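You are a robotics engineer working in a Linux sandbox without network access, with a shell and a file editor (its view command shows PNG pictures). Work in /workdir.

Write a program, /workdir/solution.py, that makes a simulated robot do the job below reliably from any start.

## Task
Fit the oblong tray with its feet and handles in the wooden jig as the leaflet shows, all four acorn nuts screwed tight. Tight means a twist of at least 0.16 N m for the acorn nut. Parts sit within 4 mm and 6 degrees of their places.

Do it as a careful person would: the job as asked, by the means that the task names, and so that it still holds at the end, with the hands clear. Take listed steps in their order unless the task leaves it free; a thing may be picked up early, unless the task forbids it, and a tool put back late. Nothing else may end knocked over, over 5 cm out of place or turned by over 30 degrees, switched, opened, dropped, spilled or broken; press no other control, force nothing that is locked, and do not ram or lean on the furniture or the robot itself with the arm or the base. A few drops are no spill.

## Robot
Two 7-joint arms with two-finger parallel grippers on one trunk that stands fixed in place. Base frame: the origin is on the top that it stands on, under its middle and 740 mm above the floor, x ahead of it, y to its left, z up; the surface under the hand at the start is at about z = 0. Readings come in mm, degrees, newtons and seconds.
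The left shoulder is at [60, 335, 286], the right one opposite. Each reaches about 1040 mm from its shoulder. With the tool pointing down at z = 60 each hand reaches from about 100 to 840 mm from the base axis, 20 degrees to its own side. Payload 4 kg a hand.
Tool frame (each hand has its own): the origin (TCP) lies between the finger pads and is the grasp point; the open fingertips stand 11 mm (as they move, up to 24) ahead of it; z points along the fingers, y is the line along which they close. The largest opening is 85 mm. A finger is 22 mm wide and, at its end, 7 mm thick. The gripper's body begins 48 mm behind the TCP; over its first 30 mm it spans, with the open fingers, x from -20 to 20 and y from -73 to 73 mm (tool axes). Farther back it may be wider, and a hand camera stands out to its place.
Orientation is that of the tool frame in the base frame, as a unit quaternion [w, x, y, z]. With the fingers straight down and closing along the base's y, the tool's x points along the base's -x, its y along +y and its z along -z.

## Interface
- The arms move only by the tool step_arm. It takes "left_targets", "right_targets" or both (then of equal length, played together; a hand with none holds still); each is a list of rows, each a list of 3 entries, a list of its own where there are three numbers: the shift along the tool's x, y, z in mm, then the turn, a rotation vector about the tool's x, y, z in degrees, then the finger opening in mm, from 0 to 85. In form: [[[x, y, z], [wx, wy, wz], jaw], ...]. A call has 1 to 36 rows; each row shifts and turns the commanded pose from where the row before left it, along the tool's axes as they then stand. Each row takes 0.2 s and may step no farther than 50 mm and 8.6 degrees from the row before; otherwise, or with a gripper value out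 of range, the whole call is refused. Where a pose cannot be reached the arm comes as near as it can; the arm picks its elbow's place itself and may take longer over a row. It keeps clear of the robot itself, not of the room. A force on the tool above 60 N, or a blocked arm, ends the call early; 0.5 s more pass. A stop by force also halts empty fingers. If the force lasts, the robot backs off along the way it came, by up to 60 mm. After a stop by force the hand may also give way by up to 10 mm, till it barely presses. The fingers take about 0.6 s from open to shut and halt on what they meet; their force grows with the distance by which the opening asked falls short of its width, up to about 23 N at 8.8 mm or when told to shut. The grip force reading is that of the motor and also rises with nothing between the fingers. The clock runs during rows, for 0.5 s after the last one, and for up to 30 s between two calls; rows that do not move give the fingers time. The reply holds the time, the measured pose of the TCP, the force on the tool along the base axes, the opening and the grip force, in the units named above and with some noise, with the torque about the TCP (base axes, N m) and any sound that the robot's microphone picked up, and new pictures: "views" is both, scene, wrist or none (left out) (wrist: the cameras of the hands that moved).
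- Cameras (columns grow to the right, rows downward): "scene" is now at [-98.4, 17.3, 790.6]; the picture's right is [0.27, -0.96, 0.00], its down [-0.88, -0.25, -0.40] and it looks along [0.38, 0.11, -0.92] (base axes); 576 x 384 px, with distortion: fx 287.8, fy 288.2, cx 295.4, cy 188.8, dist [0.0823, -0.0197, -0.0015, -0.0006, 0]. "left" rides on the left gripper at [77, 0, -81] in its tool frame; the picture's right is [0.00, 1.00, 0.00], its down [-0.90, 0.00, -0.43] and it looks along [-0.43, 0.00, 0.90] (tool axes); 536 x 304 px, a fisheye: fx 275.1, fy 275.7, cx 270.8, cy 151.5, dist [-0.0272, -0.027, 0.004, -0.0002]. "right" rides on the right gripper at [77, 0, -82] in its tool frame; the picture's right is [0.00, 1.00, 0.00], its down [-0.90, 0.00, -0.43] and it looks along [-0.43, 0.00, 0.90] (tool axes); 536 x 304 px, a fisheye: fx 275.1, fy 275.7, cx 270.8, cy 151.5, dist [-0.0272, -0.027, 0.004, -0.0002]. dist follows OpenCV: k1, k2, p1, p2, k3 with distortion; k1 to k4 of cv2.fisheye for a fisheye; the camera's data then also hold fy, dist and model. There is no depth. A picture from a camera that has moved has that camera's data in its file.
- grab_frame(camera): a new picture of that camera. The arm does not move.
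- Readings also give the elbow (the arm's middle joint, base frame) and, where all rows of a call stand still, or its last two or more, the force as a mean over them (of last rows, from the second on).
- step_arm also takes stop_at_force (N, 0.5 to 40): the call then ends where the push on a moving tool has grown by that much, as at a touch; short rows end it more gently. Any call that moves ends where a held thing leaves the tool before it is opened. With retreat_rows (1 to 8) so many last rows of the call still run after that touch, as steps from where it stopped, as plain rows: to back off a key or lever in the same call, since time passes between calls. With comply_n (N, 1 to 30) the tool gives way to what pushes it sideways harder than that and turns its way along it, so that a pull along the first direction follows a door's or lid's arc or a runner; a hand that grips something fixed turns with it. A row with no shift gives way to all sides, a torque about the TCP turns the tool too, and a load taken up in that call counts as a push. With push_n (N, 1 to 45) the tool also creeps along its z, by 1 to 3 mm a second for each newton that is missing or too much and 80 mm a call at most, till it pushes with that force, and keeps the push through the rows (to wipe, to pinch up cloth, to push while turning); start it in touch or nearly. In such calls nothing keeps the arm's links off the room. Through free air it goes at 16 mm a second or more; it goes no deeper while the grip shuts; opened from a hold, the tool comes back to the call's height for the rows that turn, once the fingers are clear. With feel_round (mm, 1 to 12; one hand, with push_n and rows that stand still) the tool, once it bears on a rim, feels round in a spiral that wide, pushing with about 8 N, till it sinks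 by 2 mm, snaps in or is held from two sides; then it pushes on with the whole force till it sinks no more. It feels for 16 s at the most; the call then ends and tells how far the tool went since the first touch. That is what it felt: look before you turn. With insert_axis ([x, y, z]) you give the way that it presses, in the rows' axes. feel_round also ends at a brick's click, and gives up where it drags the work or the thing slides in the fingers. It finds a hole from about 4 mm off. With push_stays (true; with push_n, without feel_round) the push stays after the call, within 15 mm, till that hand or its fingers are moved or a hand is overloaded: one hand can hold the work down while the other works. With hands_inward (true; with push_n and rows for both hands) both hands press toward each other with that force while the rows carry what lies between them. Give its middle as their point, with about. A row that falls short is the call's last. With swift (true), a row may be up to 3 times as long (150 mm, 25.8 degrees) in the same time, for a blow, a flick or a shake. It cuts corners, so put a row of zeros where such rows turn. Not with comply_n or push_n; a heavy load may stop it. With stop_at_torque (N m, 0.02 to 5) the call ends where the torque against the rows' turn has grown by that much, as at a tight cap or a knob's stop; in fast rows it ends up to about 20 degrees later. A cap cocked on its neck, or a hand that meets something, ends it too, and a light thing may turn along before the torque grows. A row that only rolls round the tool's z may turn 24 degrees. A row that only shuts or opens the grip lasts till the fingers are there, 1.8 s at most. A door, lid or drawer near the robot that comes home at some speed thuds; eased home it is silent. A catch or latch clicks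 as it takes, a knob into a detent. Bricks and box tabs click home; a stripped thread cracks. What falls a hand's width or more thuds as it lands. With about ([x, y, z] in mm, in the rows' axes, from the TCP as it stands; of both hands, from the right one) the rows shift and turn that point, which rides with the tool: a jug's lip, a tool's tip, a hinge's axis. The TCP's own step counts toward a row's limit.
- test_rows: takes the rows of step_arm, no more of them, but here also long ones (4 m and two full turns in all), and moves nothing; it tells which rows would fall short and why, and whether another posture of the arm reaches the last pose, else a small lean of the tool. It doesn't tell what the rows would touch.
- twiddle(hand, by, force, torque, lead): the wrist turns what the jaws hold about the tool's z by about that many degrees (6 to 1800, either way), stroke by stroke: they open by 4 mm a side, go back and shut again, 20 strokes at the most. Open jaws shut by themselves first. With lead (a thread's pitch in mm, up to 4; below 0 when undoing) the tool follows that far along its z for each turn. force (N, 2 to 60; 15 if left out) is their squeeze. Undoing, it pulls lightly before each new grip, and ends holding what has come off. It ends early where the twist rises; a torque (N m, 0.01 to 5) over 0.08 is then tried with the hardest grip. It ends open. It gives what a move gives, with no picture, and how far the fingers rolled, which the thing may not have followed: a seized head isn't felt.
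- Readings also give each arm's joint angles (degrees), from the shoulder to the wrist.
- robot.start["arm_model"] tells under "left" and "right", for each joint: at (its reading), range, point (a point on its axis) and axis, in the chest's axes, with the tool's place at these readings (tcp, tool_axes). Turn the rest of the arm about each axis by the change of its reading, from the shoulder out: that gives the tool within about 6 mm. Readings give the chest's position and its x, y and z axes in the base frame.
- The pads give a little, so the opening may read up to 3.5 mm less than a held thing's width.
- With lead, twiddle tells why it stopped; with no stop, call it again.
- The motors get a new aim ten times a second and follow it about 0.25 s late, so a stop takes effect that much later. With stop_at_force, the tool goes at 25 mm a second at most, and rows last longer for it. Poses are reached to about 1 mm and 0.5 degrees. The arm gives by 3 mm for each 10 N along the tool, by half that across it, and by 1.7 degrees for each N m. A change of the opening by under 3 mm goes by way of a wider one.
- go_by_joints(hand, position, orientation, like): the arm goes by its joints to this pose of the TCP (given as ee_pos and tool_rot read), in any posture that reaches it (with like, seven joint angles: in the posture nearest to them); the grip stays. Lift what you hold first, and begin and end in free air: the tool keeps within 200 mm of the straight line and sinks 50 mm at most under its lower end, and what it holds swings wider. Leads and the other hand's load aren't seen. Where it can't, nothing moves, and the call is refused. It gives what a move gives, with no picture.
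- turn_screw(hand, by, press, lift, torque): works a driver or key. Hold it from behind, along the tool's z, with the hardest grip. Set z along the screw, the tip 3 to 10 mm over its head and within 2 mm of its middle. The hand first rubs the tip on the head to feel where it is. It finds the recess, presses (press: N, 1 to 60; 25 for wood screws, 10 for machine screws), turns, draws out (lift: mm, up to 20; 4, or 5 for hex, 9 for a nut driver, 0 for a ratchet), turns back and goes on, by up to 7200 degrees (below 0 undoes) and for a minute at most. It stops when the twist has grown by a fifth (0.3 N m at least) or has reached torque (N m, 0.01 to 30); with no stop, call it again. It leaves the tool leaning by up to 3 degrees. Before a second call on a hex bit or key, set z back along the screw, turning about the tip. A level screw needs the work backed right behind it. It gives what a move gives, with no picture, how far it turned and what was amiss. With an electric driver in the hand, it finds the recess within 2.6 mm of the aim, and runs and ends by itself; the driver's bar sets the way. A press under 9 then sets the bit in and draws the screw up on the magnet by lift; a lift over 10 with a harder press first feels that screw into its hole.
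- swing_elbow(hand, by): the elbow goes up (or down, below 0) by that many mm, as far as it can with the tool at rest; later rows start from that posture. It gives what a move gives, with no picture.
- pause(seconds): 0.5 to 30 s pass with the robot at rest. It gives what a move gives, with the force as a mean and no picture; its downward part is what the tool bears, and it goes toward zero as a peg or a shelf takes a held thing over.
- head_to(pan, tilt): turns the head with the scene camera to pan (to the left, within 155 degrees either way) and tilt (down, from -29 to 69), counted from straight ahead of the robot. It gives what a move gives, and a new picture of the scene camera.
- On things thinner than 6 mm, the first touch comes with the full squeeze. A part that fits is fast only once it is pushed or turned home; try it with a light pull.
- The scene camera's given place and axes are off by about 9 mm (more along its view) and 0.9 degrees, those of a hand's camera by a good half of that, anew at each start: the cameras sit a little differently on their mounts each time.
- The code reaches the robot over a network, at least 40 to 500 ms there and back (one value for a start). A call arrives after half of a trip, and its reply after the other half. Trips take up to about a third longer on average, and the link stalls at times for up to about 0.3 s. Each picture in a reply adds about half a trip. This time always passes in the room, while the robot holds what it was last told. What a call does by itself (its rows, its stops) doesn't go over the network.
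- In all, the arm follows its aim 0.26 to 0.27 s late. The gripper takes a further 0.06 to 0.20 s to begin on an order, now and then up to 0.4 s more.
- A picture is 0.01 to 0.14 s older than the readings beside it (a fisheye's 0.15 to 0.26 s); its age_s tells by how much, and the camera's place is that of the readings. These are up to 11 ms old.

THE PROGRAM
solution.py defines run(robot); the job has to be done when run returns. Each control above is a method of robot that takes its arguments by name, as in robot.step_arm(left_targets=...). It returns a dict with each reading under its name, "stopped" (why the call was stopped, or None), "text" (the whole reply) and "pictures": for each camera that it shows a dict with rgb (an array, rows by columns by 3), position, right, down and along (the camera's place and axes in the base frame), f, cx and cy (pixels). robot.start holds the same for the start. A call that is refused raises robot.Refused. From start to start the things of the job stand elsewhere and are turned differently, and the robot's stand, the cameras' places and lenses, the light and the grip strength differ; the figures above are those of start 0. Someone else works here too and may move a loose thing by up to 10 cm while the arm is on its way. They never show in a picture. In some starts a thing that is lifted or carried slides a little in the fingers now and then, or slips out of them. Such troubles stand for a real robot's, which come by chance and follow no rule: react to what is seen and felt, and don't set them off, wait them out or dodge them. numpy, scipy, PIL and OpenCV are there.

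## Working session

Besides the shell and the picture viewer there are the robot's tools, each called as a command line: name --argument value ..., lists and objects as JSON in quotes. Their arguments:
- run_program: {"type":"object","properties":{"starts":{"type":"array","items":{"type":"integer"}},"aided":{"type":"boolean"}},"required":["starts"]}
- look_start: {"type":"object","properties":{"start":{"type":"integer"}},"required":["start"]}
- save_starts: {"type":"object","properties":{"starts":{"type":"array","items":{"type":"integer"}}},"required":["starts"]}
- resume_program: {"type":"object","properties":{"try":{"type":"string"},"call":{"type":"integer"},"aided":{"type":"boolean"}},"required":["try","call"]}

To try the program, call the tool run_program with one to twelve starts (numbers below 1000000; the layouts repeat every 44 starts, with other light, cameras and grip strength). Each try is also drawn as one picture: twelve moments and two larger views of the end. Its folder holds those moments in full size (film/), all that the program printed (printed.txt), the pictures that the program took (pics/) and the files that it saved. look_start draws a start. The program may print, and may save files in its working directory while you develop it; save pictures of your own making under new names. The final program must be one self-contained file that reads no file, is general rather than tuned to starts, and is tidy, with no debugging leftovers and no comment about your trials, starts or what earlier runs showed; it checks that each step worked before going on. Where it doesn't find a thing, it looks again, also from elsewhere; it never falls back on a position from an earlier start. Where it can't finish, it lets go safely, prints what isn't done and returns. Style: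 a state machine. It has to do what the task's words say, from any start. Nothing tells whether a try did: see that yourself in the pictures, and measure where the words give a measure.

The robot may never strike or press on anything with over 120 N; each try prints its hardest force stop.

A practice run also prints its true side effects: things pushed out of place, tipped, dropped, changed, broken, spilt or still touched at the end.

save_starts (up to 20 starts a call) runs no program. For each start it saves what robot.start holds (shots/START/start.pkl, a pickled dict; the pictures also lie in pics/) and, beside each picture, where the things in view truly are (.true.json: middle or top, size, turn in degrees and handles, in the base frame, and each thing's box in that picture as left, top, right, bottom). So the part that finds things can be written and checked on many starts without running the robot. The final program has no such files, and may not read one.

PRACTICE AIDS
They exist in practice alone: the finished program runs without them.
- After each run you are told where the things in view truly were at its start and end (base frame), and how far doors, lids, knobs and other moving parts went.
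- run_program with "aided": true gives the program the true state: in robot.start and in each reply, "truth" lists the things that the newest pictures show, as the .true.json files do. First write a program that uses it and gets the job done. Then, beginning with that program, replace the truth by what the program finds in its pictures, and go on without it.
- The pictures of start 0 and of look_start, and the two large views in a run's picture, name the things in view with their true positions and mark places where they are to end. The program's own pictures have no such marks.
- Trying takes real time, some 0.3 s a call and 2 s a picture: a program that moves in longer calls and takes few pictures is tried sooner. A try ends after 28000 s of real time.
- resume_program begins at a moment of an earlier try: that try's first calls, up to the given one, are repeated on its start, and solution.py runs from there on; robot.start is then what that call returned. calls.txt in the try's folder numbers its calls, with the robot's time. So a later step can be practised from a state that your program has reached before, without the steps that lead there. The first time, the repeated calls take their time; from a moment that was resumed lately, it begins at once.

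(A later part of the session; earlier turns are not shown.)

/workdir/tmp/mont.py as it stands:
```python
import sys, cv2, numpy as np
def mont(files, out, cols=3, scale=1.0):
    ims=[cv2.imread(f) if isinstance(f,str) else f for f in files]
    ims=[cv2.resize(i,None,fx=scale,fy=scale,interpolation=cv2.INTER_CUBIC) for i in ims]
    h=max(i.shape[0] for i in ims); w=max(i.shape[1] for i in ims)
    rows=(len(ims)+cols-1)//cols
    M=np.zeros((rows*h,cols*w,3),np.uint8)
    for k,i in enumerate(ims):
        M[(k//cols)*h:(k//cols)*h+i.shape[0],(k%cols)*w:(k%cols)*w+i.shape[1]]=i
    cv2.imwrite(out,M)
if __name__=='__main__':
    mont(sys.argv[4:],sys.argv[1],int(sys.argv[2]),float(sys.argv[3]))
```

run_program --starts '[0]' --aided true

```text
start 0: the program ran to its end; ended at 82 s after 53 calls; force stops 0; side effects: none; picture: runs/006_start0/film.png
truly, at the start (base frame, mm): tray foot middle [242.0, 104.0, 24.0], turned -92.0 degrees; tray foot middle [261.0, 17.0, 24.0], turned 95.0 degrees; tray foot middle [348.0, -113.0, 24.0], turned -56.0 degrees; tray foot middle [526.0, -305.0, 24.0], turned 172.0 degrees; oblong tray middle [326.0, 377.0, 12.0], turned 25.0 degrees; tray handle middle [105.0, -205.0, 25.0], turned -114.0 degrees; tray handle middle [208.0, -333.0, 25.0], turned 89.0 degrees; acorn nut middle [520.0, -188.0, 15.0], turned -7.0 degrees; acorn nut middle [257.0, -146.0, 15.0], turned 94.0 degrees; acorn nut middle [532.0, -20.0, 15.0], turned -94.0 degrees; acorn nut middle [516.0, -109.0, 15.0], turned -133.0 degrees; leaflet middle [717.0, 136.0, 133.0], turned -88.0 degrees
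truly, at the end (base frame, mm): tray foot middle [242.0, 104.0, 24.0], turned -92.0 degrees; tray foot middle [261.0, 17.0, 24.0], turned 95.0 degrees; tray foot middle [348.0, -113.0, 24.0], turned -56.0 degrees; tray foot middle [526.0, -305.0, 24.0], turned 172.0 degrees; oblong tray middle [326.0, 377.0, 12.0], turned 25.0 degrees; tray handle middle [105.0, -205.0, 25.0], turned -114.0 degrees; tray handle middle [208.0, -333.0, 25.0], turned 89.0 degrees; acorn nut middle [520.0, -188.0, 15.0], turned -7.0 degrees; acorn nut middle [257.0, -146.0, 15.0], turned 94.0 degrees; acorn nut middle [532.0, -20.0, 15.0], turned -94.0 degrees; acorn nut middle [516.0, -109.0, 15.0], turned -133.0 degrees; leaflet middle [717.0, 136.0, 133.0], turned -88.0 degrees
e
STOP stopped in row 19 (right hand): the force on the tool changed by as much as was asked; the commanded pose now lies on the row's line, as far along as the tool got
touch 85 [379, 50] t 62.1 right [378.9, 50.3, 28.9] [ 0.   0.  -0.1] F [-0.2, 0.0, 0.5] T [0.02, -0.02, 0.01] w 85.4 0.4 stopped in row 19 (right hand): the force on the tool changed by as much as was asked; the commanded pose now lies on the row's line, as far along as the tool got
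pause t 63.2 right [379.0, 50.3, 28.9] [ 0.   0.  -0.1] F [0.5, -0.2, 1.2] T [0.0, -0.03, -0.02] w 85.4 0.3 None
STOP stopped in row 15 (right hand): the force on the tool changed by as much as was asked; the commanded pose now lies on the row's line, as far along as the tool got
touch 0 [431, -52] t 70.4 right [432.0, -51.5, 34.9] [ 0.  -0.1  0. ] F [-1.0, 0.4, 1.4] T [-0.01, 0.03, -0.04] w 0.1 19.1 stopped in row 15 (right hand): the force on the tool changed by as much as was asked; the commanded pose now lies on the row's line, as far along as the tool got
pause t 71.7 right [432.2, -51.5, 34.9] [ 0.  -0.1  0. ] F [-0.3, 0.3, 0.3] T [0.01, 0.01, -0.02] w 0.1 18.7 None
STOP stopped in row 20 (right hand): the force on the tool changed by as much as was asked; the commanded pose now lies on the row's line, as far along as the tool got
touch 0 [450, -200] t 80.1 right [450.8, -201.3, 23.9] [ 0.3  0.  -0.2] F [0.9, 0.6, 0.7] T [-0.01, 0.01, 0.01] w 0.1 18.3 stopped in row 20 (right hand): the force on the tool changed by as much as was asked; the commanded pose now lies on the row's line, as far along as the tool got
pause t 81.3 right [450.8, -201.3, 23.9] [ 0.3  0.  -0.2] F [-0.1, -0.3, 0.1] T [0.02, 0.0, 0.02] w 0.1 18.5 None
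time: 82.2
left_ee_pos: [399.8, 329.7, 278.9]
left_tool_rot: [0.0, 0.001, 1.0, -0.001]
left_force: [0.4, 0.6, 1.1]
left_wrist_torque: [-0.01, 0.01, 0.0]
left_gripper_width: 85.2
left_gripper_force: 0.1
left_joint angles: [-33.6, 9.2, -38.4, 104.1, 6.0, 68.8, 173.4]
left_elbow: [107.9, 370.1, 699.0]
right_ee_pos: [448.5, -200.2, 60.3]
right_tool_rot: [0.002, 0.002, 1.0, -0.001]
right_force: [-0.4, 0.4, -0.3]
right_wrist_torque: [-0.02, 0.03, 0.03]
right_gripper_width: 0.1
right_gripper_force: 18.4
right_joint angles: [-18.5, 51.1, -59.1, 111.2, 56.9, 53.2, 109.4]
right_elbow: [364.0, -443.2, 553.6]
right joints allow a turn about the tool's z of: [360.0, -80.0]
chest position: [-0.0, 0.1, 285.7]
chest axes: [[1.0, 0.0, 0.0], [0.0, 1.0, 0.0], [0.0, 0.0, 1.0]]
head pan, tilt: [15.7, 66.4]
```

```bash
cd /workdir; cat $(ls -d runs/* | tail -1)/printed.txt | cut -c1-400 | head -52
```

```text
arr t 5.0 right [431.3, -61.3, 100.0] [ 0.  -0.1 -0.1] F [0.3, 0.0, -0.6] T [-0.01, -0.01, -0.01] w 85.2 0.2 None
pause t 6.2 right [431.2, -61.3, 99.9] [ 0.  -0.1  0. ] F [0.4, 0.7, 0.1] T [-0.01, -0.02, 0.01] w 85.2 0.0 None
pause t 7.4 right [431.2, -61.3, 99.9] [ 0.  -0.1  0. ] F [-0.2, -0.5, -0.3] T [0.0, -0.02, -0.05] w 85.2 0.1 None
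pause t 8.5 right [431.2, -61.3, 99.9] [ 0.  -0.1  0. ] F [-0.3, 0.3, -0.6] T [0.02, -0.01, -0.01] w 85.2 0.1 None
zero t 10.2 right [431.1, -60.2, 100.1] [ 0.  -0.1  0. ] F [0.7, 0.2, 0.1] T [-0.01, 0.0, 0.02] w 85.2 0.1 None
zero t 11.1 right [431.1, -60.3, 100.0] [0. 0. 0.] F [0.7, -0.2, -0.2] T [-0.01, 0.02, 0.0] w 85.2 0.0 None
[0.3, 0, 0] t 12.4 right [429.9, -60.7, 99.8] [ 0.  -0.1  0. ] F [-0.9, 0.8, 0.3] T [0.03, 0.01, -0.02] w 85.2 0.1 None
[0.3, 0, 0] t 13.7 right [429.9, -60.6, 99.7] [0. 0. 0.] F [-0.8, 0.8, -0.2] T [-0.03, -0.02, 0.02] w 85.2 0.1 None
[0.3, 0, 0] t 15.0 right [428.8, -59.8, 100.0] [ 0.  -0.1  0. ] F [0.1, -1.0, 0.1] T [0.0, -0.02, -0.02] w 85.2 0.0 None
[0.3, 0, 0] t 16.2 right [428.7, -59.8, 99.9] [ 0.  -0.1  0. ] F [0.0, -0.1, 0.0] T [0.02, 0.05, 0.02] w 85.2 0.1 None
[-0.3, 0, 0] t 17.5 right [428.7, -59.7, 99.9] [ 0.  -0.1  0. ] F [-0.2, 0.2, -0.1] T [0.0, -0.01, 0.01] w 85.2 0.2 None
[-0.3, 0, 0] t 18.8 right [428.7, -59.7, 99.9] [ 0.  -0.1  0. ] F [-0.3, -0.1, 0.7] T [0.02, 0.0, 0.02] w 85.2 0.0 None
[-0.3, 0, 0] t 20.1 right [430.1, -60.6, 99.8] [0. 0. 0.] F [0.1, 0.4, 0.8] T [0.02, 0.0, -0.03] w 85.2 0.0 None
[-0.3, 0, 0] t 21.4 right [430.2, -60.6, 99.9] [ 0.  -0.1  0. ] F [-0.2, 0.0, -0.7] T [0.03, 0.04, 0.01] w 85.2 0.1 None
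[0, 1, 0] t 22.7 right [429.3, -59.4, 99.9] [0. 0. 0.] F [-0.2, 0.0, -0.5] T [0.0, 0.01, 0.03] w 85.2 0.0 None
[0, 1, 0] t 24.0 right [429.3, -58.1, 99.7] [ 0.  -0.1  0. ] F [-0.2, -0.1, 0.8] T [0.0, -0.01, -0.02] w 85.2 0.1 None
[0, -1, 0] t 25.3 right [429.5, -59.4, 99.7] [ 0.  -0.1  0. ] F [0.7, 0.2, -0.3] T [-0.03, -0.01, 0.0] w 85.2 0.0 None
[0, -1, 0] t 26.6 right [429.8, -60.3, 99.6] [0. 0. 0.] F [-0.2, -0.9, 0.1] T [-0.05, 0.03, 0.01] w 85.2 0.1 None
[0, 0, 20] t 27.9 right [429.0, -60.0, 79.4] [0. 0. 0.] F [0.5, 0.5, -0.3] T [0.03, -0.03, -0.02] w 85.2 0.0 None
[0, 0, -20] t 29.1 right [428.3, -60.0, 99.6] [ 0.  -0.1  0. ] F [-0.2, -0.5, -0.8] T [0.03, -0.02, 0.04] w 85.2 0.1 None
[0, 0, 20] t 30.4 right [429.2, -60.5, 80.0] [0. 0. 0.] F [0.1, 0.0, -0.5] T [0.02, 0.02, -0.01] w 85.2 0.0 None
[0, 0, -20] t 31.8 right [429.4, -60.2, 99.4] [ 0.  -0.1  0. ] F [0.2, 0.9, 0.1] T [0.0, -0.03, 0.0] w 85.2 0.1 None
STOP stopped in row 11 (right hand): the force on the tool changed by as much as was asked; the commanded pose now lies on the row's line, as far along as the tool got
touch 0 [379, 20] t 37.2 right [379.6, 20.5, 41.9] [-0.1  0.2 -0.2] F [0.0, -0.3, 0.5] T [0.03, -0.02, -0.03] w 0.0 17.0 stopped in row 11 (right hand): the force on the tool changed by as much as was asked; the commanded pose now lies on the row's line, as far along as the tool got
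pause t 38.4 right [379.6, 20.6, 41.9] [-0.1  0.2 -0.2] F [1.3, -0.4, -0.6] T [0.0, -0.01, -0.02] w 0.0 16.9 None
STOP stopped in row 11 (right hand): the force on the tool changed by as much as was asked; the commanded pose now lies on the row's line, as far along as the tool got
touch 23 [379, 20] t 44.5 right [378.4, 18.9, 42.0] [ 0.   0.2 -0.2] F [-2.0, 0.6, 0.4] T [0.04, 0.04, -0.02] w 22.7 0.1 stopped in row 11 (right hand): the force on the tool changed by as much as was asked; the commanded pose now lies on the row's line, as far along as the tool got
pause t 45.6 right [378.2, 20.0, 41.9] [ 0.   0.2 -0.2] F [0.7, 0.4, 0.8] T [0.0, 0.02, 0.0] w 22.7 0.0 None
STOP stopped in row 13 (right hand): the force on the tool changed by as much as was asked; the commanded pose now lies on the row's line, as far along as the tool got
touch 50 [379, 20] t 52.8 right [380.1, 19.0, 39.2] [0.  0.  0.5] F [1.2, -0.2, 0.3] T [0.01, 0.02, 0.0] w 50.0 0.7 stopped in row 13 (right hand): the force on the tool changed by as much as was asked; the commanded pose now lies on the row's line, as far along as the tool got
pause t 54.0 right [379.8, 19.7, 38.8] [0.  0.  0.5] F [0.6, 0.2, 0.5] T [0.0, -0.02, 0.0] w 50.0 0.0 None
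STOP stopped in row 19 (right hand): the force on the tool changed by as much as was asked; the commanded pose now lies on the row's line, as far along as the tool got
touch 85 [379, 50] t 62.1 right [378.9, 50.3, 28.9] [ 0.   0.  -0.1] F [-0.2, 0.0, 0.5] T [0.02, -0.02, 0.01] w 85.4 0.4 stopped in row 19 (right hand): the force on the tool changed by as much as was asked; the commanded pose now lies on the row's line, as far along as the tool got
pause t 63.2 right [379.0, 50.3, 28.9] [ 0.   0.  -0.1] F [0.5, -0.2, 1.2] T [0.0, -0.03, -0.02] w 85.4 0.3 None
STOP stopped in row 15 (right hand): the force on the tool changed by as much as was asked; the commanded pose now lies on the row's line, as far along as the tool got
touch 0 [431, -52] t 70.4 right [432.0, -51.5, 34.9] [ 0.  -0.1  0. ] F [-1.0, 0.4, 1.4] T [-0.01, 0.03, -0.04] w 0.1 19.1 stopped in row 15 (right hand): the force on the tool changed by as much as was asked; the commanded pose now lies on the row's line, as far along as the tool got
pause t 71.7 right [432.2, -51.5, 34.9] [ 0.  -0.1  0. ] F [-0.3, 0.3, 0.3] T [0.01, 0.01, -0.02] w 0.1 18.7 None
STOP stopped in row 20 (right hand): the force on the tool changed by as much as was asked; the commanded pose now lies on the row's line, as far along as the tool got
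touch 0 [450, -200] t 80.1 right [450.8, -201.3, 23.9] [ 0.3  0.  -0.2] F [0.9, 0.6, 0.7] T [-0.01, 0.01, 0.01] w 0.1 18.3 stopped in row 20 (right hand): the force on the tool changed by as much as was asked; the commanded pose now lies on the row's line, as far along as the tool got
pause t 81.3 right [450.8, -201.3, 23.9] [ 0.3  0.  -0.2] F [-0.1, -0.3, 0.1] T [0.02, 0.0, 0.02] w 0.1 18.5 None
time: 82.2
left_ee_pos: [399.8, 329.7, 278.9]
left_tool_rot: [0.0, 0.001, 1.0, -0.001]
left_force: [0.4, 0.6, 1.1]
left_wrist_torque: [-0.01, 0.01, 0.0]
left_gripper_width: 85.2
left_gripper_force: 0.1
left_joint angles: [-33.6, 9.2, -38.4, 104.1, 6.0, 68.8, 173.4]
left_elbow: [107.9, 370.1, 699.0]
right_ee_pos: [448.5, -200.2, 60.3]
right_tool_rot: [0.002, 0.002, 1.0, -0.001]
right_force: [-0.4, 0.4, -0.3]
```

```bash
cd /workdir; cat > dev/lib1.py <<'E'
import numpy as np, cv2, pickle
from scipy.spatial.transform import Rotation as Rot
np.set_printoptions(precision=2,suppress=True,linewidth=170)
def Rq(q): return Rot.from_quat([q[1],q[2],q[3],q[0]]).as_matrix()
def qR(R):
    q=Rot.from_matrix(R).as_quat(); return [float(q[3]),float(q[0]),float(q[1]),float(q[2])]
def Rz(d): return Rot.from_euler('z',d,degrees=True).as_matrix()
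def Ry(d): return Rot.from_euler('y',d,degrees=True).as_matrix()
def Rx(d): return Rot.from_euler('x',d,degrees=True).as_matrix()
DOWN=np.diag([-1.,1,-1])
def down(yaw=0,pitch=0,roll=0): return Rz(yaw)@Ry(-pitch)@Rx(roll)@DOWN
def A(*a): return np.array(a,float)
class Bot:
    def __init__(s,robot):
        s.r=robot; s.last=robot.start; s.n=0; s.truth=robot.start.get('truth')
        s.jaw={h:min(85,robot.start[h+'_gripper_width']) for h in('left','right')}
        s.cmd={h:s.pose(h) for h in('left','right')}
    def up(s,o):
        if 'left_ee_pos' in o: s.last=o
        if o.get('truth'): s.truth=o['truth']
        if o.get('stopped'): print('   STOP',o['stopped'][:330])
        extra={k:v for k,v in o.items() if k not in('stopped','text','time','truth','pictures','head pan, tilt') and not k.startswith(('left_','right_','chest','left joints','right joints'))}
        if extra: print('   ',extra)
        return o
    def pose(s,h): return np.array(s.last[h+'_ee_pos']),Rq(s.last[h+'_tool_rot'])
    def sync(s,h): s.cmd[h]=s.pose(h)
    def rows(s,h,way,jaw=None,step=40,astep=8):
        p,R=s.cmd[h]; rows=[]
        if jaw is None: jaw=s.jaw[h]
        for p1,R1 in way:
            p1=np.array(p1,float); R1=R if R1 is None else R1
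            rv=Rot.from_matrix(R.T@R1).as_rotvec()
            n=int(max(1,np.ceil(np.linalg.norm(p1-p)/step),np.ceil(np.degrees(np.linalg.norm(rv))/astep)))
            dR=Rot.from_rotvec(rv/n).as_matrix()
            for i in range(n):
                rows.append([(R.T@((p1-p)/n)).tolist(),np.degrees(rv/n).tolist(),float(jaw)]); R=R@dR
            p=p1
        return rows,(p,R)
    def move(s,h,way,jaw=None,step=40,astep=8,still=0,**kw):
        rows,end=s.rows(h,way,jaw,step,astep)
        if jaw is not None: s.jaw[h]=jaw
        rows+=[[[0,0,0],[0,0,0],s.jaw[h]]]*still
        s.cmd[h]=end
        for i in range(0,len(rows),36):
            o=s.up(s.r.step_arm(**{h+'_targets':rows[i:i+36]},**kw))
            if o['stopped'] or 'push_n' in kw or 'comply_n' in kw or np.linalg.norm(s.pose(h)[0]-end[0])>5 and i+36>=len(rows): s.sync(h)
            if o['stopped']: break
        return o
    def to(s,h,p,R=None,**kw): return s.move(h,[(p,R)],**kw)
    def by(s,h,d,**kw): return s.to(h,s.cmd[h][0]+d,None,**kw)
    def fine(s,h,p,R,tol=0.4,n=6):
        p=np.array(p,float); s.to(h,p,R,still=2)
        for i in range(n):
            q,Q=s.pose(h); e=p-q; ea=Rot.from_matrix(R@Q.T).as_rotvec()
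            if np.linalg.norm(e[:2])<tol and abs(e[2])<1 and np.degrees(np.linalg.norm(ea))<0.4: break
            s.to(h,s.cmd[h][0]+0.6*e,Rot.from_rotvec(0.6*ea).as_matrix()@s.cmd[h][1],still=2)
        print('   fine',i,p-s.pose(h)[0])
    def grip(s,h,jaw,n=1,**kw):
        s.jaw[h]=jaw
        o=s.up(s.r.step_arm(**{h+'_targets':[[[0,0,0],[0,0,0],jaw]]*n},**kw))
        if 'push_n' in kw or 'comply_n' in kw: s.sync(h)
        return o
    def snap(s,cam,tag=''):
        o=s.r.grab_frame(camera=cam); s.up(o)
        pic=o['pictures'][cam]
        pickle.dump(dict(pic=pic,last={k:v for k,v in s.last.items() if k not in('pictures',)},truth=o.get('truth')),open(f'snap_{s.n:03d}_{tag}.pkl','wb')); s.n+=1
        return pic
    def tell(s,name):
        for t in s.truth:
            if name in t['name']: print('   ',t['name'],t['centre'],t['yaw'],t['tilt'],t['foot_top_z'])
    def show(s,h,tag=''):
        o=s.last
        print(tag,'t',o['time'],h[0],o[h+'_ee_pos'],np.round(Rot.from_matrix(Rq(o[h+'_tool_rot'])@DOWN.T).as_euler('xyz',degrees=True),1),'F',o[h+'_force'],'T',o[h+'_wrist_torque'],'w',o[h+'_gripper_width'],o[h+'_gripper_force'])
CAM=np.array([77,0,-81.5])
def campose(target,dist,yaw,elev):
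    R=down(yaw,(90-elev)-25.5)
    along=R@np.array([-0.43,0,0.903])
    return np.array(target,float)-along*dist-R@CAM,R
E
cat > dev/e5.py <<'E'
def run(robot):
    b=Bot(robot); h='right'
    b.to('left',[400,330,280],down(0))
    feet=[(242,104,-2),(261,17,5),(348,-113,-56),(526,-305.3,-8)]
    pockets=[(431.2,152),(327.2,152),(431,-52),(327,-52)]
    offs=[(0,0,0),(1.5,0,0),(0,0,4),(2.5,2.5,0)]
    for (x,y,a),(px,py),(ox,oy,oa) in zip(feet,pockets,offs):
        ja=-0.1 if a>-45 else -90.1
        b.to(h,[x,y,130],down(a),jaw=45)
        b.fine(h,[x,y,34],down(a)); b.snap(h,'pre')
        b.grip(h,0); b.show(h,'gripped'); b.snap(h,'held')
        b.to(h,[x,y,110]); b.to(h,[px,py,110],down(ja+oa)); b.up(robot.pause(seconds=1)); b.show(h,'carried')
        b.fine(h,[px+ox,py+oy,56],down(ja+oa)); b.snap(h,'over'); b.tell('foot')
        b.by(h,[0,0,-14],step=1,stop_at_force=6); b.show(h,'down')
        if b.pose(h)[0][2]>47:
            b.grip(h,0,3,push_n=8,feel_round=4); b.show(h,'felt')
        b.grip(h,40); b.by(h,[0,0,80]); b.snap(h,'after'); b.tell('foot')
E
cat dev/lib1.py dev/e5.py > solution.py
```

```text
(no output)
```

run_program --starts '[0]' --aided true

```text
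start 0: the program ran to its end; ended at 147 s after 87 calls; force stops 0; side effects: none; picture: runs/007_start0/film.png
truly, at the start (base frame, mm): tray foot middle [242.0, 104.0, 24.0], turned -92.0 degrees; tray foot middle [261.0, 17.0, 24.0], turned 95.0 degrees; tray foot middle [348.0, -113.0, 24.0], turned -56.0 degrees; tray foot middle [526.0, -305.0, 24.0], turned 172.0 degrees; oblong tray middle [326.0, 377.0, 12.0], turned 25.0 degrees; tray handle middle [105.0, -205.0, 25.0], turned -114.0 degrees; tray handle middle [208.0, -333.0, 25.0], turned 89.0 degrees; acorn nut middle [520.0, -188.0, 15.0], turned -7.0 degrees; acorn nut middle [257.0, -146.0, 15.0], turned 94.0 degrees; acorn nut middle [532.0, -20.0, 15.0], turned -94.0 degrees; acorn nut middle [516.0, -109.0, 15.0], turned -133.0 degrees; leaflet middle [717.0, 136.0, 133.0], turned -88.0 degrees
truly, at the end (base frame, mm): tray foot middle [432.0, 152.0, 35.0], turned -90.0 degrees; tray foot middle [328.0, 152.0, 35.0], turned 90.0 degrees; tray foot middle [432.0, -52.0, 35.0], turned -89.0 degrees; tray foot middle [322.0, -52.0, 37.0], turned -180.0 degrees; oblong tray middle [326.0, 377.0, 12.0], turned 25.0 degrees; tray handle middle [105.0, -205.0, 25.0], turned -114.0 degrees; tray handle middle [208.0, -333.0, 25.0], turned 89.0 degrees; acorn nut middle [520.0, -188.0, 15.0], turned -7.0 degrees; acorn nut middle [257.0, -146.0, 15.0], turned 94.0 degrees; acorn nut middle [532.0, -20.0, 15.0], turned -94.0 degrees; acorn nut middle [516.0, -109.0, 15.0], turned -133.0 degrees; leaflet middle [717.0, 136.0, 133.0], turned -88.0 degrees
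s far along as the tool got"}
down t 100.0 r [430.8, -52.0, 52.1] [ -0.2   0.1 -86.1] F [0.7, 0.1, 0.0] T [0.03, 0.01, -0.04] w 22.9 23.3
   STOP stopped in row 3 (right hand): it sank and bears again, or is held from two sides; the commanded pose is now the measured one
    {'the right tool went since the first touch': [0.8, -0.3, -7.1], 'stopped in row 3 (right hand)': 'it sank and bears again, or is held from two sides; the commanded pose is now the measured one'}
felt t 107.6 r [431.6, -52.2, 44.8] [  0.7   0.1 -88.9] F [0.6, 0.3, 0.0] T [0.03, 0.03, 0.0] w 22.9 22.8
    {'taken': ''}
    tray foot [432.0, 152.0, 35.0] -90.0 0 [11.0, 58.0]
    tray foot [328.0, 152.0, 35.0] 90.0 0 [11.0, 58.0]
    tray foot [432.0, -52.0, 35.0] -89.0 0 [11.0, 58.0]
    tray foot [526.0, -305.0, 24.0] 172.0 0 [0.0, 47.0]
   fine 5 [ 0.5 -0.2 -0.9]
    {'taken': ''}
gripped t 124.5 r [525.5, -305.1, 34.9] [ 0.  -0.1 -8. ] F [0.1, -0.5, 0.2] T [-0.03, -0.02, 0.0] w 22.6 22.6
    {'taken': ''}
carried t 130.0 r [327.6, -52.0, 110.6] [0.2 0.2 0.2] F [-0.7, -0.2, -1.5] T [-0.01, -0.01, 0.02] w 22.6 23.1
   fine 1 [-0.2  0.1  0.2]
    {'taken': ''}
    tray foot [432.0, 152.0, 35.0] -90.0 0 [11.0, 58.0]
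    tray foot [328.0, 152.0, 35.0] 90.0 0 [11.0, 58.0]
    tray foot [432.0, -52.0, 35.0] -89.0 0 [11.0, 58.0]
    tray foot [331.0, -50.0, 45.0] 180.0 0 [21.0, 68.0]
   STOP stopped in row 7 (right hand): the force on the tool changed by as much as was asked; the commanded pose now lies on the row's line, as far along as the tool got
    {'stopped in row 7 (right hand)': "the force on the tool changed by as much as was asked; the commanded pose now lies on the row's line, as far along as the tool got"}
down t 135.0 r [329.6, -49.6, 52.8] [-0.2 -0.  -0.3] F [-0.3, 0.0, 0.0] T [0.0, 0.01, 0.0] w 22.6 22.7
   STOP stopped in row 3 (right hand): it sank and bears again, or is held from two sides; the commanded pose is now the measured one
    {'the right tool went since the first touch': [-3.9, -1.5, -4.5], 'stopped in row 3 (right hand)': 'it sank and bears again, or is held from two sides; the commanded pose is now the measured one'}
felt t 144.6 r [325.6, -51.0, 48.2] [-1.3  0.1 -0.1] F [-0.7, -0.4, 0.3] T [0.03, -0.03, 0.04] w 22.6 22.9
    {'taken': ''}
    tray foot [432.0, 152.0, 35.0] -90.0 0 [11.0, 58.0]
    tray foot [328.0, 152.0, 35.0] 90.0 0 [11.0, 58.0]
    tray foot [432.0, -52.0, 35.0] -89.0 0 [11.0, 58.0]
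    tray foot [322.0, -52.0, 37.0] -180.0 18 [11.0, 63.0]
```

```bash
cd /workdir; cat $(ls -d runs/* | tail -1)/printed.txt | cut -c1-400 | head -32; python3 tmp/mont.py tmp/m.png 4 0.9 $(ls -d runs/* | tail -1)/pics/*[1-9]?_right.png
```

```text
   fine 5 [ 0.1  0.8 -0.3]
    {'taken': ''}
gripped t 17.4 r [241.7, 103.9, 33.1] [-0.2 -0.2 -2.2] F [-0.9, -0.3, -0.2] T [0.0, -0.03, 0.02] w 22.7 22.7
    {'taken': ''}
carried t 22.1 r [431.6, 151.0, 108.3] [-0.1 -0.  -0.3] F [-1.1, 0.0, -1.4] T [0.02, -0.01, 0.0] w 22.7 22.5
   fine 2 [-0.2  0.  -0.4]
    {'taken': ''}
    tray foot [432.0, 152.0, 47.0] -90.0 0 [23.0, 70.0]
    tray foot [261.0, 17.0, 24.0] 95.0 0 [0.0, 47.0]
    tray foot [348.0, -113.0, 24.0] -56.0 0 [0.0, 47.0]
    tray foot [526.0, -305.0, 24.0] 172.0 0 [0.0, 47.0]
down t 29.9 r [431.3, 151.4, 44.3] [-0.  -0.1  0.1] F [-0.4, 1.9, 1.8] T [0.0, -0.03, 0.01] w 22.7 22.5
    {'taken': ''}
    tray foot [432.0, 152.0, 35.0] -90.0 0 [11.0, 58.0]
    tray foot [261.0, 17.0, 24.0] 95.0 0 [0.0, 47.0]
    tray foot [348.0, -113.0, 24.0] -56.0 0 [0.0, 47.0]
    tray foot [526.0, -305.0, 24.0] 172.0 0 [0.0, 47.0]
   fine 5 [ 0.4 -0.4 -0.1]
    {'taken': ''}
gripped t 47.4 r [260.6, 17.3, 34.1] [-0.3  0.   5. ] F [0.5, -0.7, -0.3] T [0.01, 0.03, -0.01] w 22.7 23.1
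    {'taken': ''}
carried t 51.9 r [328.3, 150.4, 109.7] [ 0.  -0.1 -0.1] F [-0.1, -0.3, -0.7] T [0.02, 0.0, 0.03] w 22.7 23.3
   fine 1 [-0.1  0.2  0. ]
    {'taken': ''}
    tray foot [432.0, 152.0, 35.0] -90.0 0 [11.0, 58.0]
    tray foot [329.0, 152.0, 45.0] 90.0 0 [22.0, 69.0]
    tray foot [348.0, -113.0, 24.0] -56.0 0 [0.0, 47.0]
    tray foot [526.0, -305.0, 24.0] 172.0 0 [0.0, 47.0]
   STOP stopped in row 9 (right hand): the force on the tool changed by as much as was asked; the commanded pose now lies on the row's line, as far along as the tool got
    {'stopped in row 9 (right hand)': "the force on the tool changed by as much as was asked; the commanded pose now lies on the row's line, as far along as the tool got"}
down t 57.4 r [327.9, 152.1, 50.4] [ 0.  -0.1 -0.1] F [-0.6, -0.3, -1.7] T [0.01, 0.02, 0.02] w 22.7 22.9
    {'the right tool went since the first touch': [0.4, -1.2, -0.7]}
```

View /workdir/tmp/m.png

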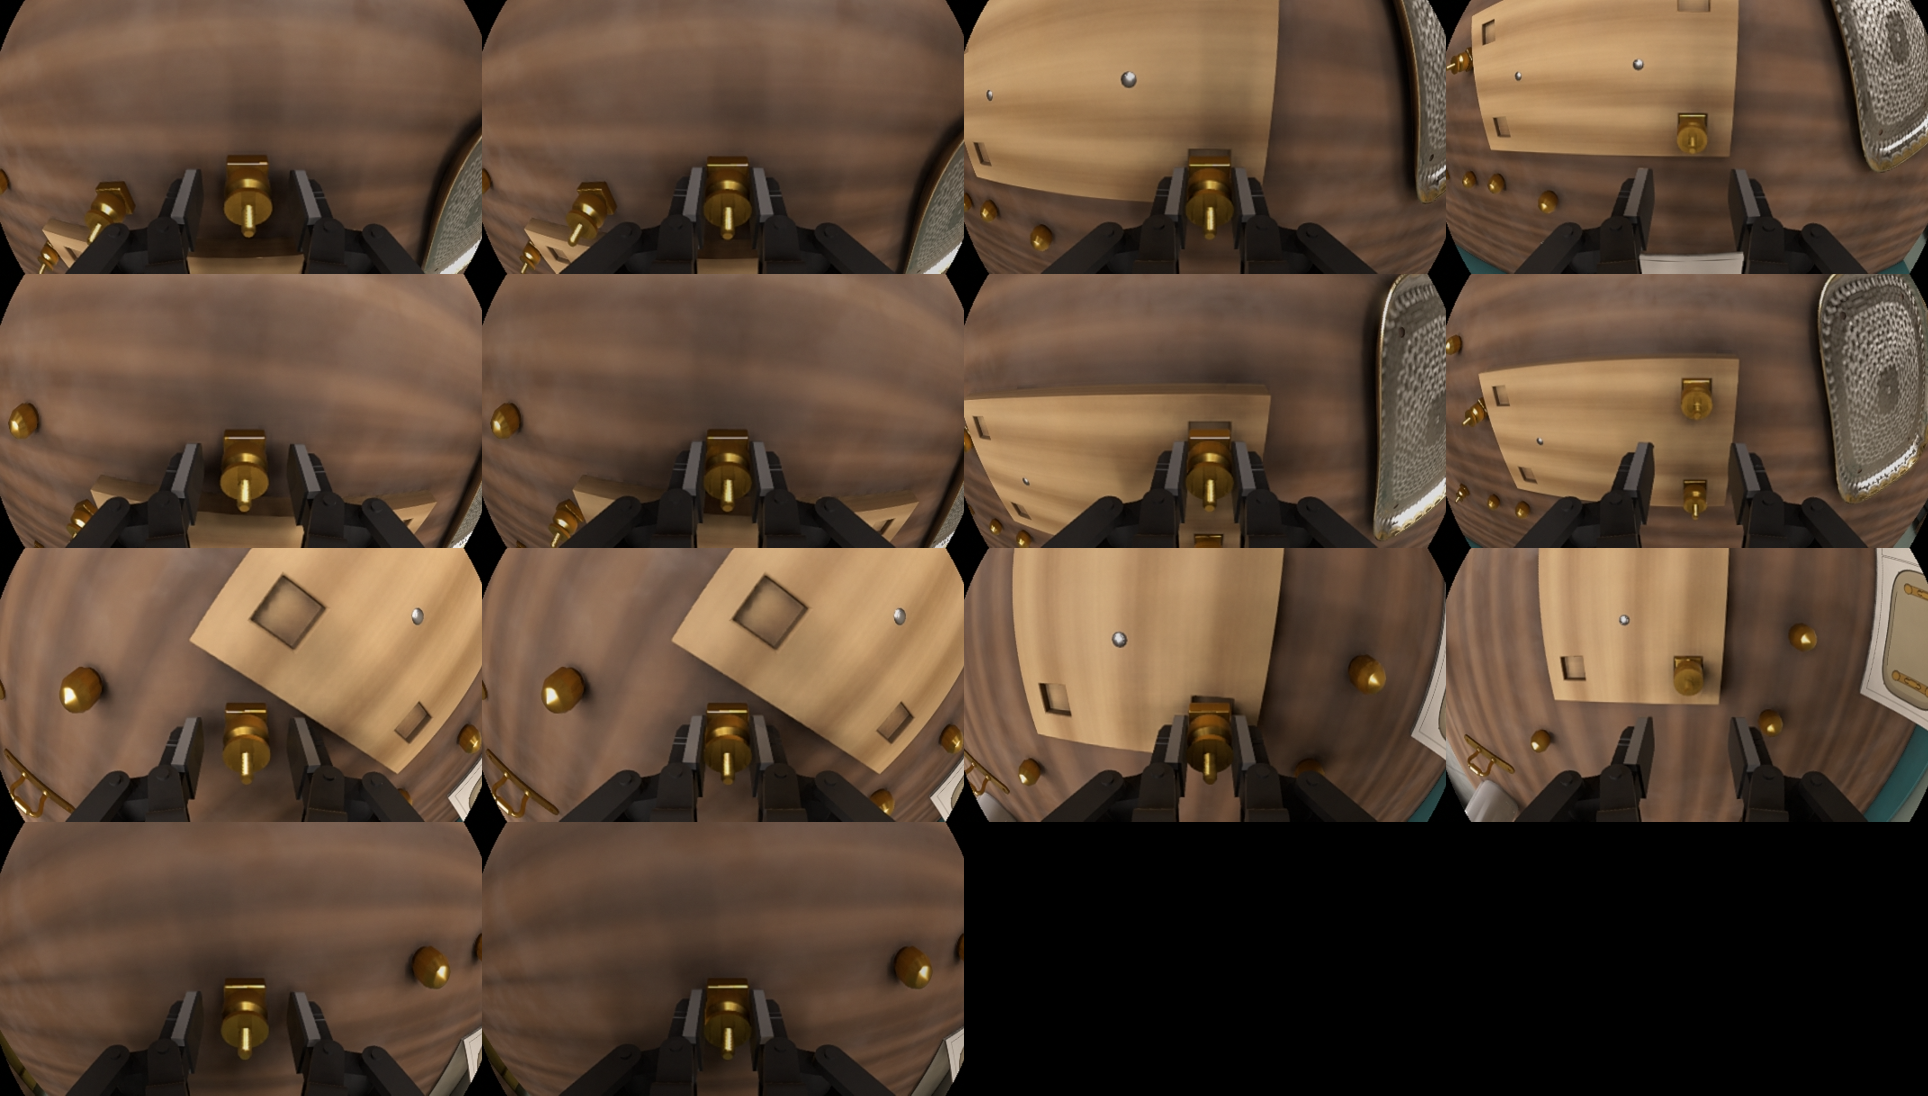

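```bash
cd /workdir; sed -i "s/if k not in('stopped',/if not k.startswith('stopped') and k not in('taken','stopped',/; s/o\['stopped'\]\[:330\]/o['stopped'][:130]/" dev/lib1.py; cat > dev/e6.py <<'E'
def run(robot):
    b=Bot(robot); h='right'
    b.to('left',[400,330,280],down(0))
    feet=[(242,104,-2),(261,17,5),(348,-113,-56),(526,-305.3,-8)]
    pockets=[(431.2,152),(327.2,152),(431,-52),(327,-52)]
    for (x,y,a),(px,py) in zip(feet,pockets):
        ja=-0.1 if a>-45 else -90.1
        b.to(h,[x,y,130],down(a),jaw=45)
        b.fine(h,[x,y,34],down(a))
        b.grip(h,0)
        b.to(h,[x,y,110]); b.to(h,[px,py,110],down(ja))
        b.fine(h,[px-0.4,py,56],down(ja))
        b.by(h,[0,0,-14],step=1,stop_at_force=6); b.show(h,'down')
        b.grip(h,40); b.by(h,[0,0,80])
    b.to(h,[400,-330,250],down(0)); b.snap('scene'); b.tell('foot')
    h='left'
    # side views of the tray
    T=A(326,377,0); u=Rz(25)@A(1,0,0); v=Rz(25)@A(0,1,0)
    for tgt,yaw in((T-100*v+A(0,0,12),25),(T+150*u+A(0,0,12),115)):
        p,R=campose(tgt,230,yaw,28); b.to(h,p+A(0,0,60),R);b.to(h,p,R,still=5); b.show(h); b.snap(h,'side')
        b.by(h,[0,0,100])
    # probe profile with shut fingers
    b.to(h,T+A(0,0,100),down(25),jaw=0)
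    for d in (0,70,80,84,88,92,96,100,104,108):
        b.to(h,T-d*v+A(0,0,56),down(25),still=2); b.by(h,[0,0,-33],step=1.5,stop_at_force=1.5); q=b.pose(h)[0]; print(d,(q-T)@v,q[2]-24); b.by(h,[0,0,35])
    b.by(h,[0,0,100]); b.snap('scene'); b.tell('oblong')
E
cat dev/lib1.py dev/e6.py > solution.py
```

```text
(no output)
```

run_program --starts '[0]' --aided true

```text
start 0: the program ran to its end; ended at 172 s after 106 calls; force stops 0; side effects: none; picture: runs/008_start0/film.png
truly, at the start (base frame, mm): tray foot middle [242.0, 104.0, 24.0], turned -92.0 degrees; tray foot middle [261.0, 17.0, 24.0], turned 95.0 degrees; tray foot middle [348.0, -113.0, 24.0], turned -56.0 degrees; tray foot middle [526.0, -305.0, 24.0], turned 172.0 degrees; oblong tray middle [326.0, 377.0, 12.0], turned 25.0 degrees; tray handle middle [105.0, -205.0, 25.0], turned -114.0 degrees; tray handle middle [208.0, -333.0, 25.0], turned 89.0 degrees; acorn nut middle [520.0, -188.0, 15.0], turned -7.0 degrees; acorn nut middle [257.0, -146.0, 15.0], turned 94.0 degrees; acorn nut middle [532.0, -20.0, 15.0], turned -94.0 degrees; acorn nut middle [516.0, -109.0, 15.0], turned -133.0 degrees; leaflet middle [717.0, 136.0, 133.0], turned -88.0 degrees
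truly, at the end (base frame, mm): tray foot middle [448.0, 152.0, 34.0], turned -90.0 degrees; tray foot middle [328.0, 152.0, 35.0], turned 90.0 degrees; tray foot middle [432.0, -52.0, 35.0], turned -90.0 degrees; tray foot middle [328.0, -52.0, 35.0], turned 180.0 degrees; oblong tray middle [326.0, 376.0, 12.0], turned 25.0 degrees; tray handle middle [105.0, -205.0, 25.0], turned -114.0 degrees; tray handle middle [208.0, -333.0, 25.0], turned 89.0 degrees; acorn nut middle [520.0, -188.0, 15.0], turned -7.0 degrees; acorn nut middle [257.0, -146.0, 15.0], turned 94.0 degrees; acorn nut middle [532.0, -20.0, 15.0], turned -94.0 degrees; acorn nut middle [516.0, -109.0, 15.0], turned -133.0 degrees; leaflet middle [717.0, 136.0, 133.0], turned -88.0 degrees
ut of reach, approached as far as the arm can': 'row 1 (row 1: joint 4 at its end (1 is at the shoulder); short by 29.0 mm and 3.0 degrees)'}
 t 104.8 l [308.8, 263.0, 182.6] [  1.4 -29.2  19.5] F [0.0, 0.2, -0.8] T [0.0, -0.02, 0.01] w 85.2 0.0
 t 111.8 l [498.3, 356.0, 101.8] [  0.2 -36.6 114.7] F [0.0, -0.1, 0.6] T [0.02, 0.03, 0.02] w 85.2 0.0
    {'left hand out of reach, approached as far as the arm can': 'row 12 (row 12: joint 1, 7 at its end (1 is at the shoulder); short by 8.0 mm and 4.0 degrees)'}
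    {'left hand out of reach, approached as far as the arm can': 'row 1 (row 1: joint 1, 7 at its end (1 is at the shoulder); short by 18.0 mm and 2.0 degrees)'}
    {'left hand out of reach, approached as far as the arm can': 'row 13 (row 13: joint 1, 7 at its end (1 is at the shoulder); short by 4.0 mm and 1.0 degrees)'}
0 -6.366630781420243 58.0
   STOP stopped in row 21 (left hand): the force on the tool changed by as much as was asked; the commanded pose now lies on the row's lin
70 -70.74282942780724 2.8999999999999986
   STOP stopped in row 20 (left hand): the force on the tool changed by as much as was asked; the commanded pose now lies on the row's lin
80 -80.08244258569646 4.100000000000001
   STOP stopped in row 16 (left hand): the force on the tool changed by as much as was asked; the commanded pose now lies on the row's lin
84 -83.69497142281736 11.100000000000001
   STOP stopped in row 12 (left hand): the force on the tool changed by as much as was asked; the commanded pose now lies on the row's lin
88 -87.98417753703804 17.799999999999997
   STOP stopped in row 9 (left hand): the force on the tool changed by as much as was asked; the commanded pose now lies on the row's line
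92 -92.19545518358073 22.200000000000003
   STOP stopped in row 8 (left hand): the force on the tool changed by as much as was asked; the commanded pose now lies on the row's line
96 -96.18174527159813 23.6
   STOP stopped in row 8 (left hand): the force on the tool changed by as much as was asked; the commanded pose now lies on the row's line
100 -100.48414175515909 23.6
   STOP stopped in row 8 (left hand): the force on the tool changed by as much as was asked; the commanded pose now lies on the row's line
104 -101.89710339797 23.700000000000003
   STOP stopped in row 11 (left hand): the force on the tool changed by as much as was asked; the commanded pose now lies on the row's lin
108 -109.00197077835979 17.9
    oblong tray [326.0, 376.0, 12.0] 25.0 0 [0.0, 24.0]
```

```bash
cd /workdir; D=$(ls -d runs/* | tail -1); grep -v STOP $D/printed.txt | cut -c1-200 | head -20; grep -n grab $D/calls.txt;  python3 tmp/mont.py tmp/m.png 2 1.7 $D/pics/*[1-9]?_left.png
```

```text
   fine 2 [-0.2  0.1  0. ]
   fine 1 [-0.2 -0.3  0. ]
down t 19.2 r [430.5, 152.1, 51.3] [ 0.1 -0.   0.1] F [0.8, -0.6, 0.3] T [-0.01, 0.0, -0.01] w 22.8 22.8
   fine 5 [-0.2  0.3 -0.2]
   fine 5 [-0.5  0.2 -0.3]
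down t 49.5 r [328.0, 151.6, 44.9] [ 0.  -0.1 -0.2] F [2.6, -0.5, 3.2] T [-0.03, -0.02, 0.05] w 22.9 22.8
   fine 5 [-0.6 -0.2 -0.7]
   fine 1 [ 0.  -0.2 -0.7]
down t 74.6 r [431.5, -51.6, 50.7] [  0.   -0.2 -90.2] F [0.6, 0.0, -0.6] T [-0.02, -0.05, -0.04] w 23.0 22.7
   fine 4 [ 0.3  0.1 -0.2]
   fine 0 [-0.2 -0.1 -0.7]
down t 96.8 r [326.6, -51.7, 45.3] [0. 0. 0.] F [1.3, 0.9, 0.8] T [0.01, -0.03, -0.02] w 23.0 22.7
    tray foot [448.0, 152.0, 34.0] -90.0 55 [11.0, 56.0]
    tray foot [328.0, 152.0, 35.0] 90.0 0 [11.0, 58.0]
    tray foot [432.0, -52.0, 35.0] -90.0 0 [11.0, 58.0]
    tray foot [328.0, -52.0, 35.0] 180.0 0 [11.0, 58.0]
    {'left hand out of reach, approached as far as the arm can': 'row 5 (row 5: joint 4 at its end (1 is at the shoulder); short by 6.0 mm and 2.0 degrees)'}
    {'left hand out of reach, approached as far as the arm can': 'row 1 (row 1: joint 4 at its end (1 is at the shoulder); short by 29.0 mm and 3.0 degrees)'}
 t 104.8 l [308.8, 263.0, 182.6] [  1.4 -29.2  19.5] F [0.0, 0.2, -0.8] T [0.0, -0.02, 0.01] w 85.2 0.0
 t 111.8 l [498.3, 356.0, 101.8] [  0.2 -36.6 114.7] F [0.0, -0.1, 0.6] T [0.02, 0.03, 0.02] w 85.2 0.0
65:65 101.7 s grab_frame
68:68 105.0 s grab_frame
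72:72 112.0 s grab_frame
106:106 172.1 s grab_frame
```

View /workdir/tmp/m.png

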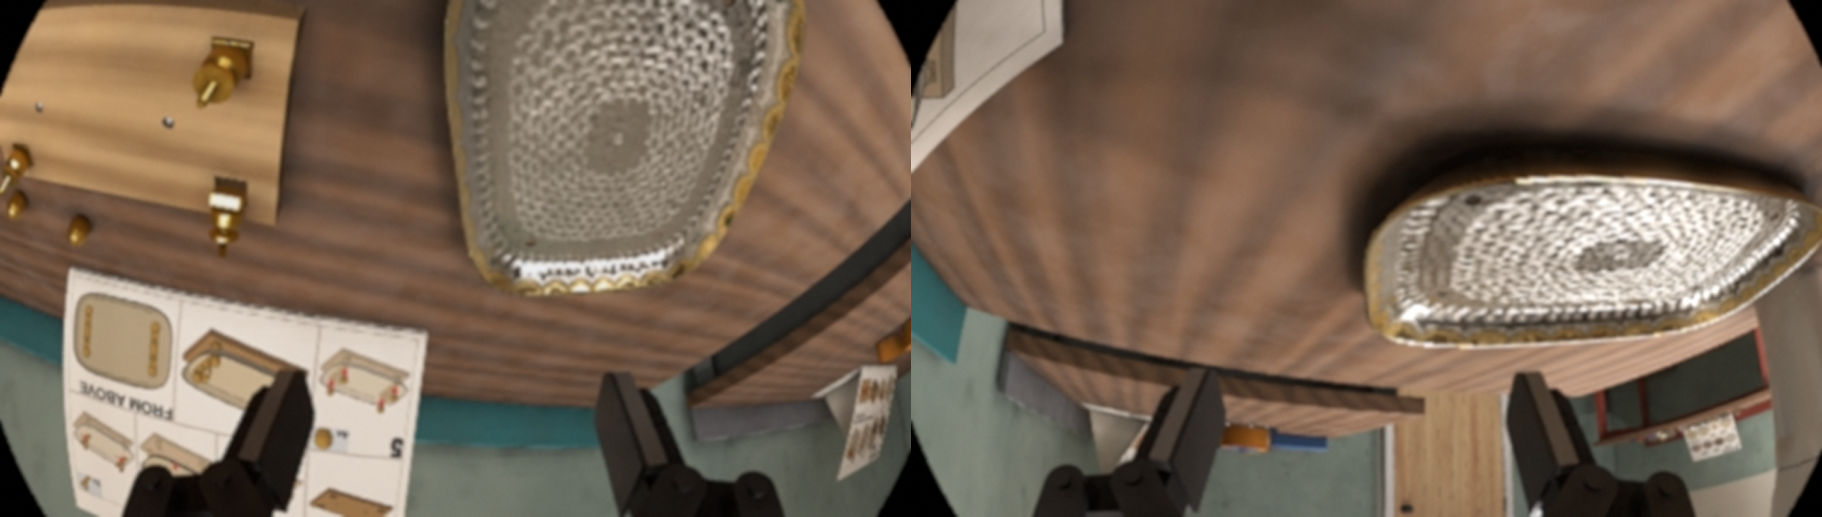

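```bash
cd /workdir; cat > dev/e7.py <<'E'
def spiral(r,n,turns):
    t=np.linspace(0,1,n+1); a=t*turns*2*np.pi; rr=r*np.minimum(1,t*1.5)
    return np.stack([rr*np.cos(a),rr*np.sin(a),0*a],1)
def run(robot):
    b=Bot(robot); h='right'
    b.to('left',[400,330,280],down(0))
    x,y,a=261.4,17,5; px,py=327.2,152
    b.to(h,[x,y,130],down(a),jaw=45)
    b.fine(h,[x,y,32.5],down(a))
    b.grip(h,0); z0=b.pose(h)[0][2]
    b.to(h,[x,y,110]); b.to(h,[px,py,110],down(0)); b.snap(h)
    rng=np.random.default_rng(1)
    for k in range(18):
        ang=k*2.4; r=(0.8,1.3)[k%2]; off=A(r*np.cos(ang),r*np.sin(ang),0)
        b.to(h,A(px,py,z0+22)+off,down(0),still=2)
        b.by(h,[0,0,-14],step=0.7,stop_at_force=3); q=b.pose(h)[0]; s=f'{k} touch {q-A(px,py,z0+11)}'
        if q[2]>z0+13:
            m=k%3
            if m==0: b.grip(h,0,3,push_n=6,feel_round=2)
            elif m==1:
                b.move(h,[(b.cmd[h][0]*A(0,0,1)+A(px,py,0)+d,None) for d in spiral(1.2,24,3)]+[(b.cmd[h][0]*A(0,0,1)+A(px,py,0),None)],push_n=3,still=2)
            else:
                b.move(h,[(b.cmd[h][0]*A(0,0,1)+A(px,py,0)+d,None) for d in spiral(1.2,24,3)]+[(b.cmd[h][0]*A(0,0,1)+A(px,py,0),None)],push_n=4,comply_n=3,still=2)
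            s+=f' m{m} -> {b.pose(h)[0]-A(px,py,z0+11)} F {b.last[h+"_force"]} t {b.last["time"]}'
        t=[t for t in b.truth if t['name']=='tray foot' and abs(t['centre'][1]-py)<20][0]
        print('>>',s,t['centre'],t['yaw'],t['tilt'])
E
cat dev/lib1.py dev/e7.py > solution.py
```

```text
(no output)
```

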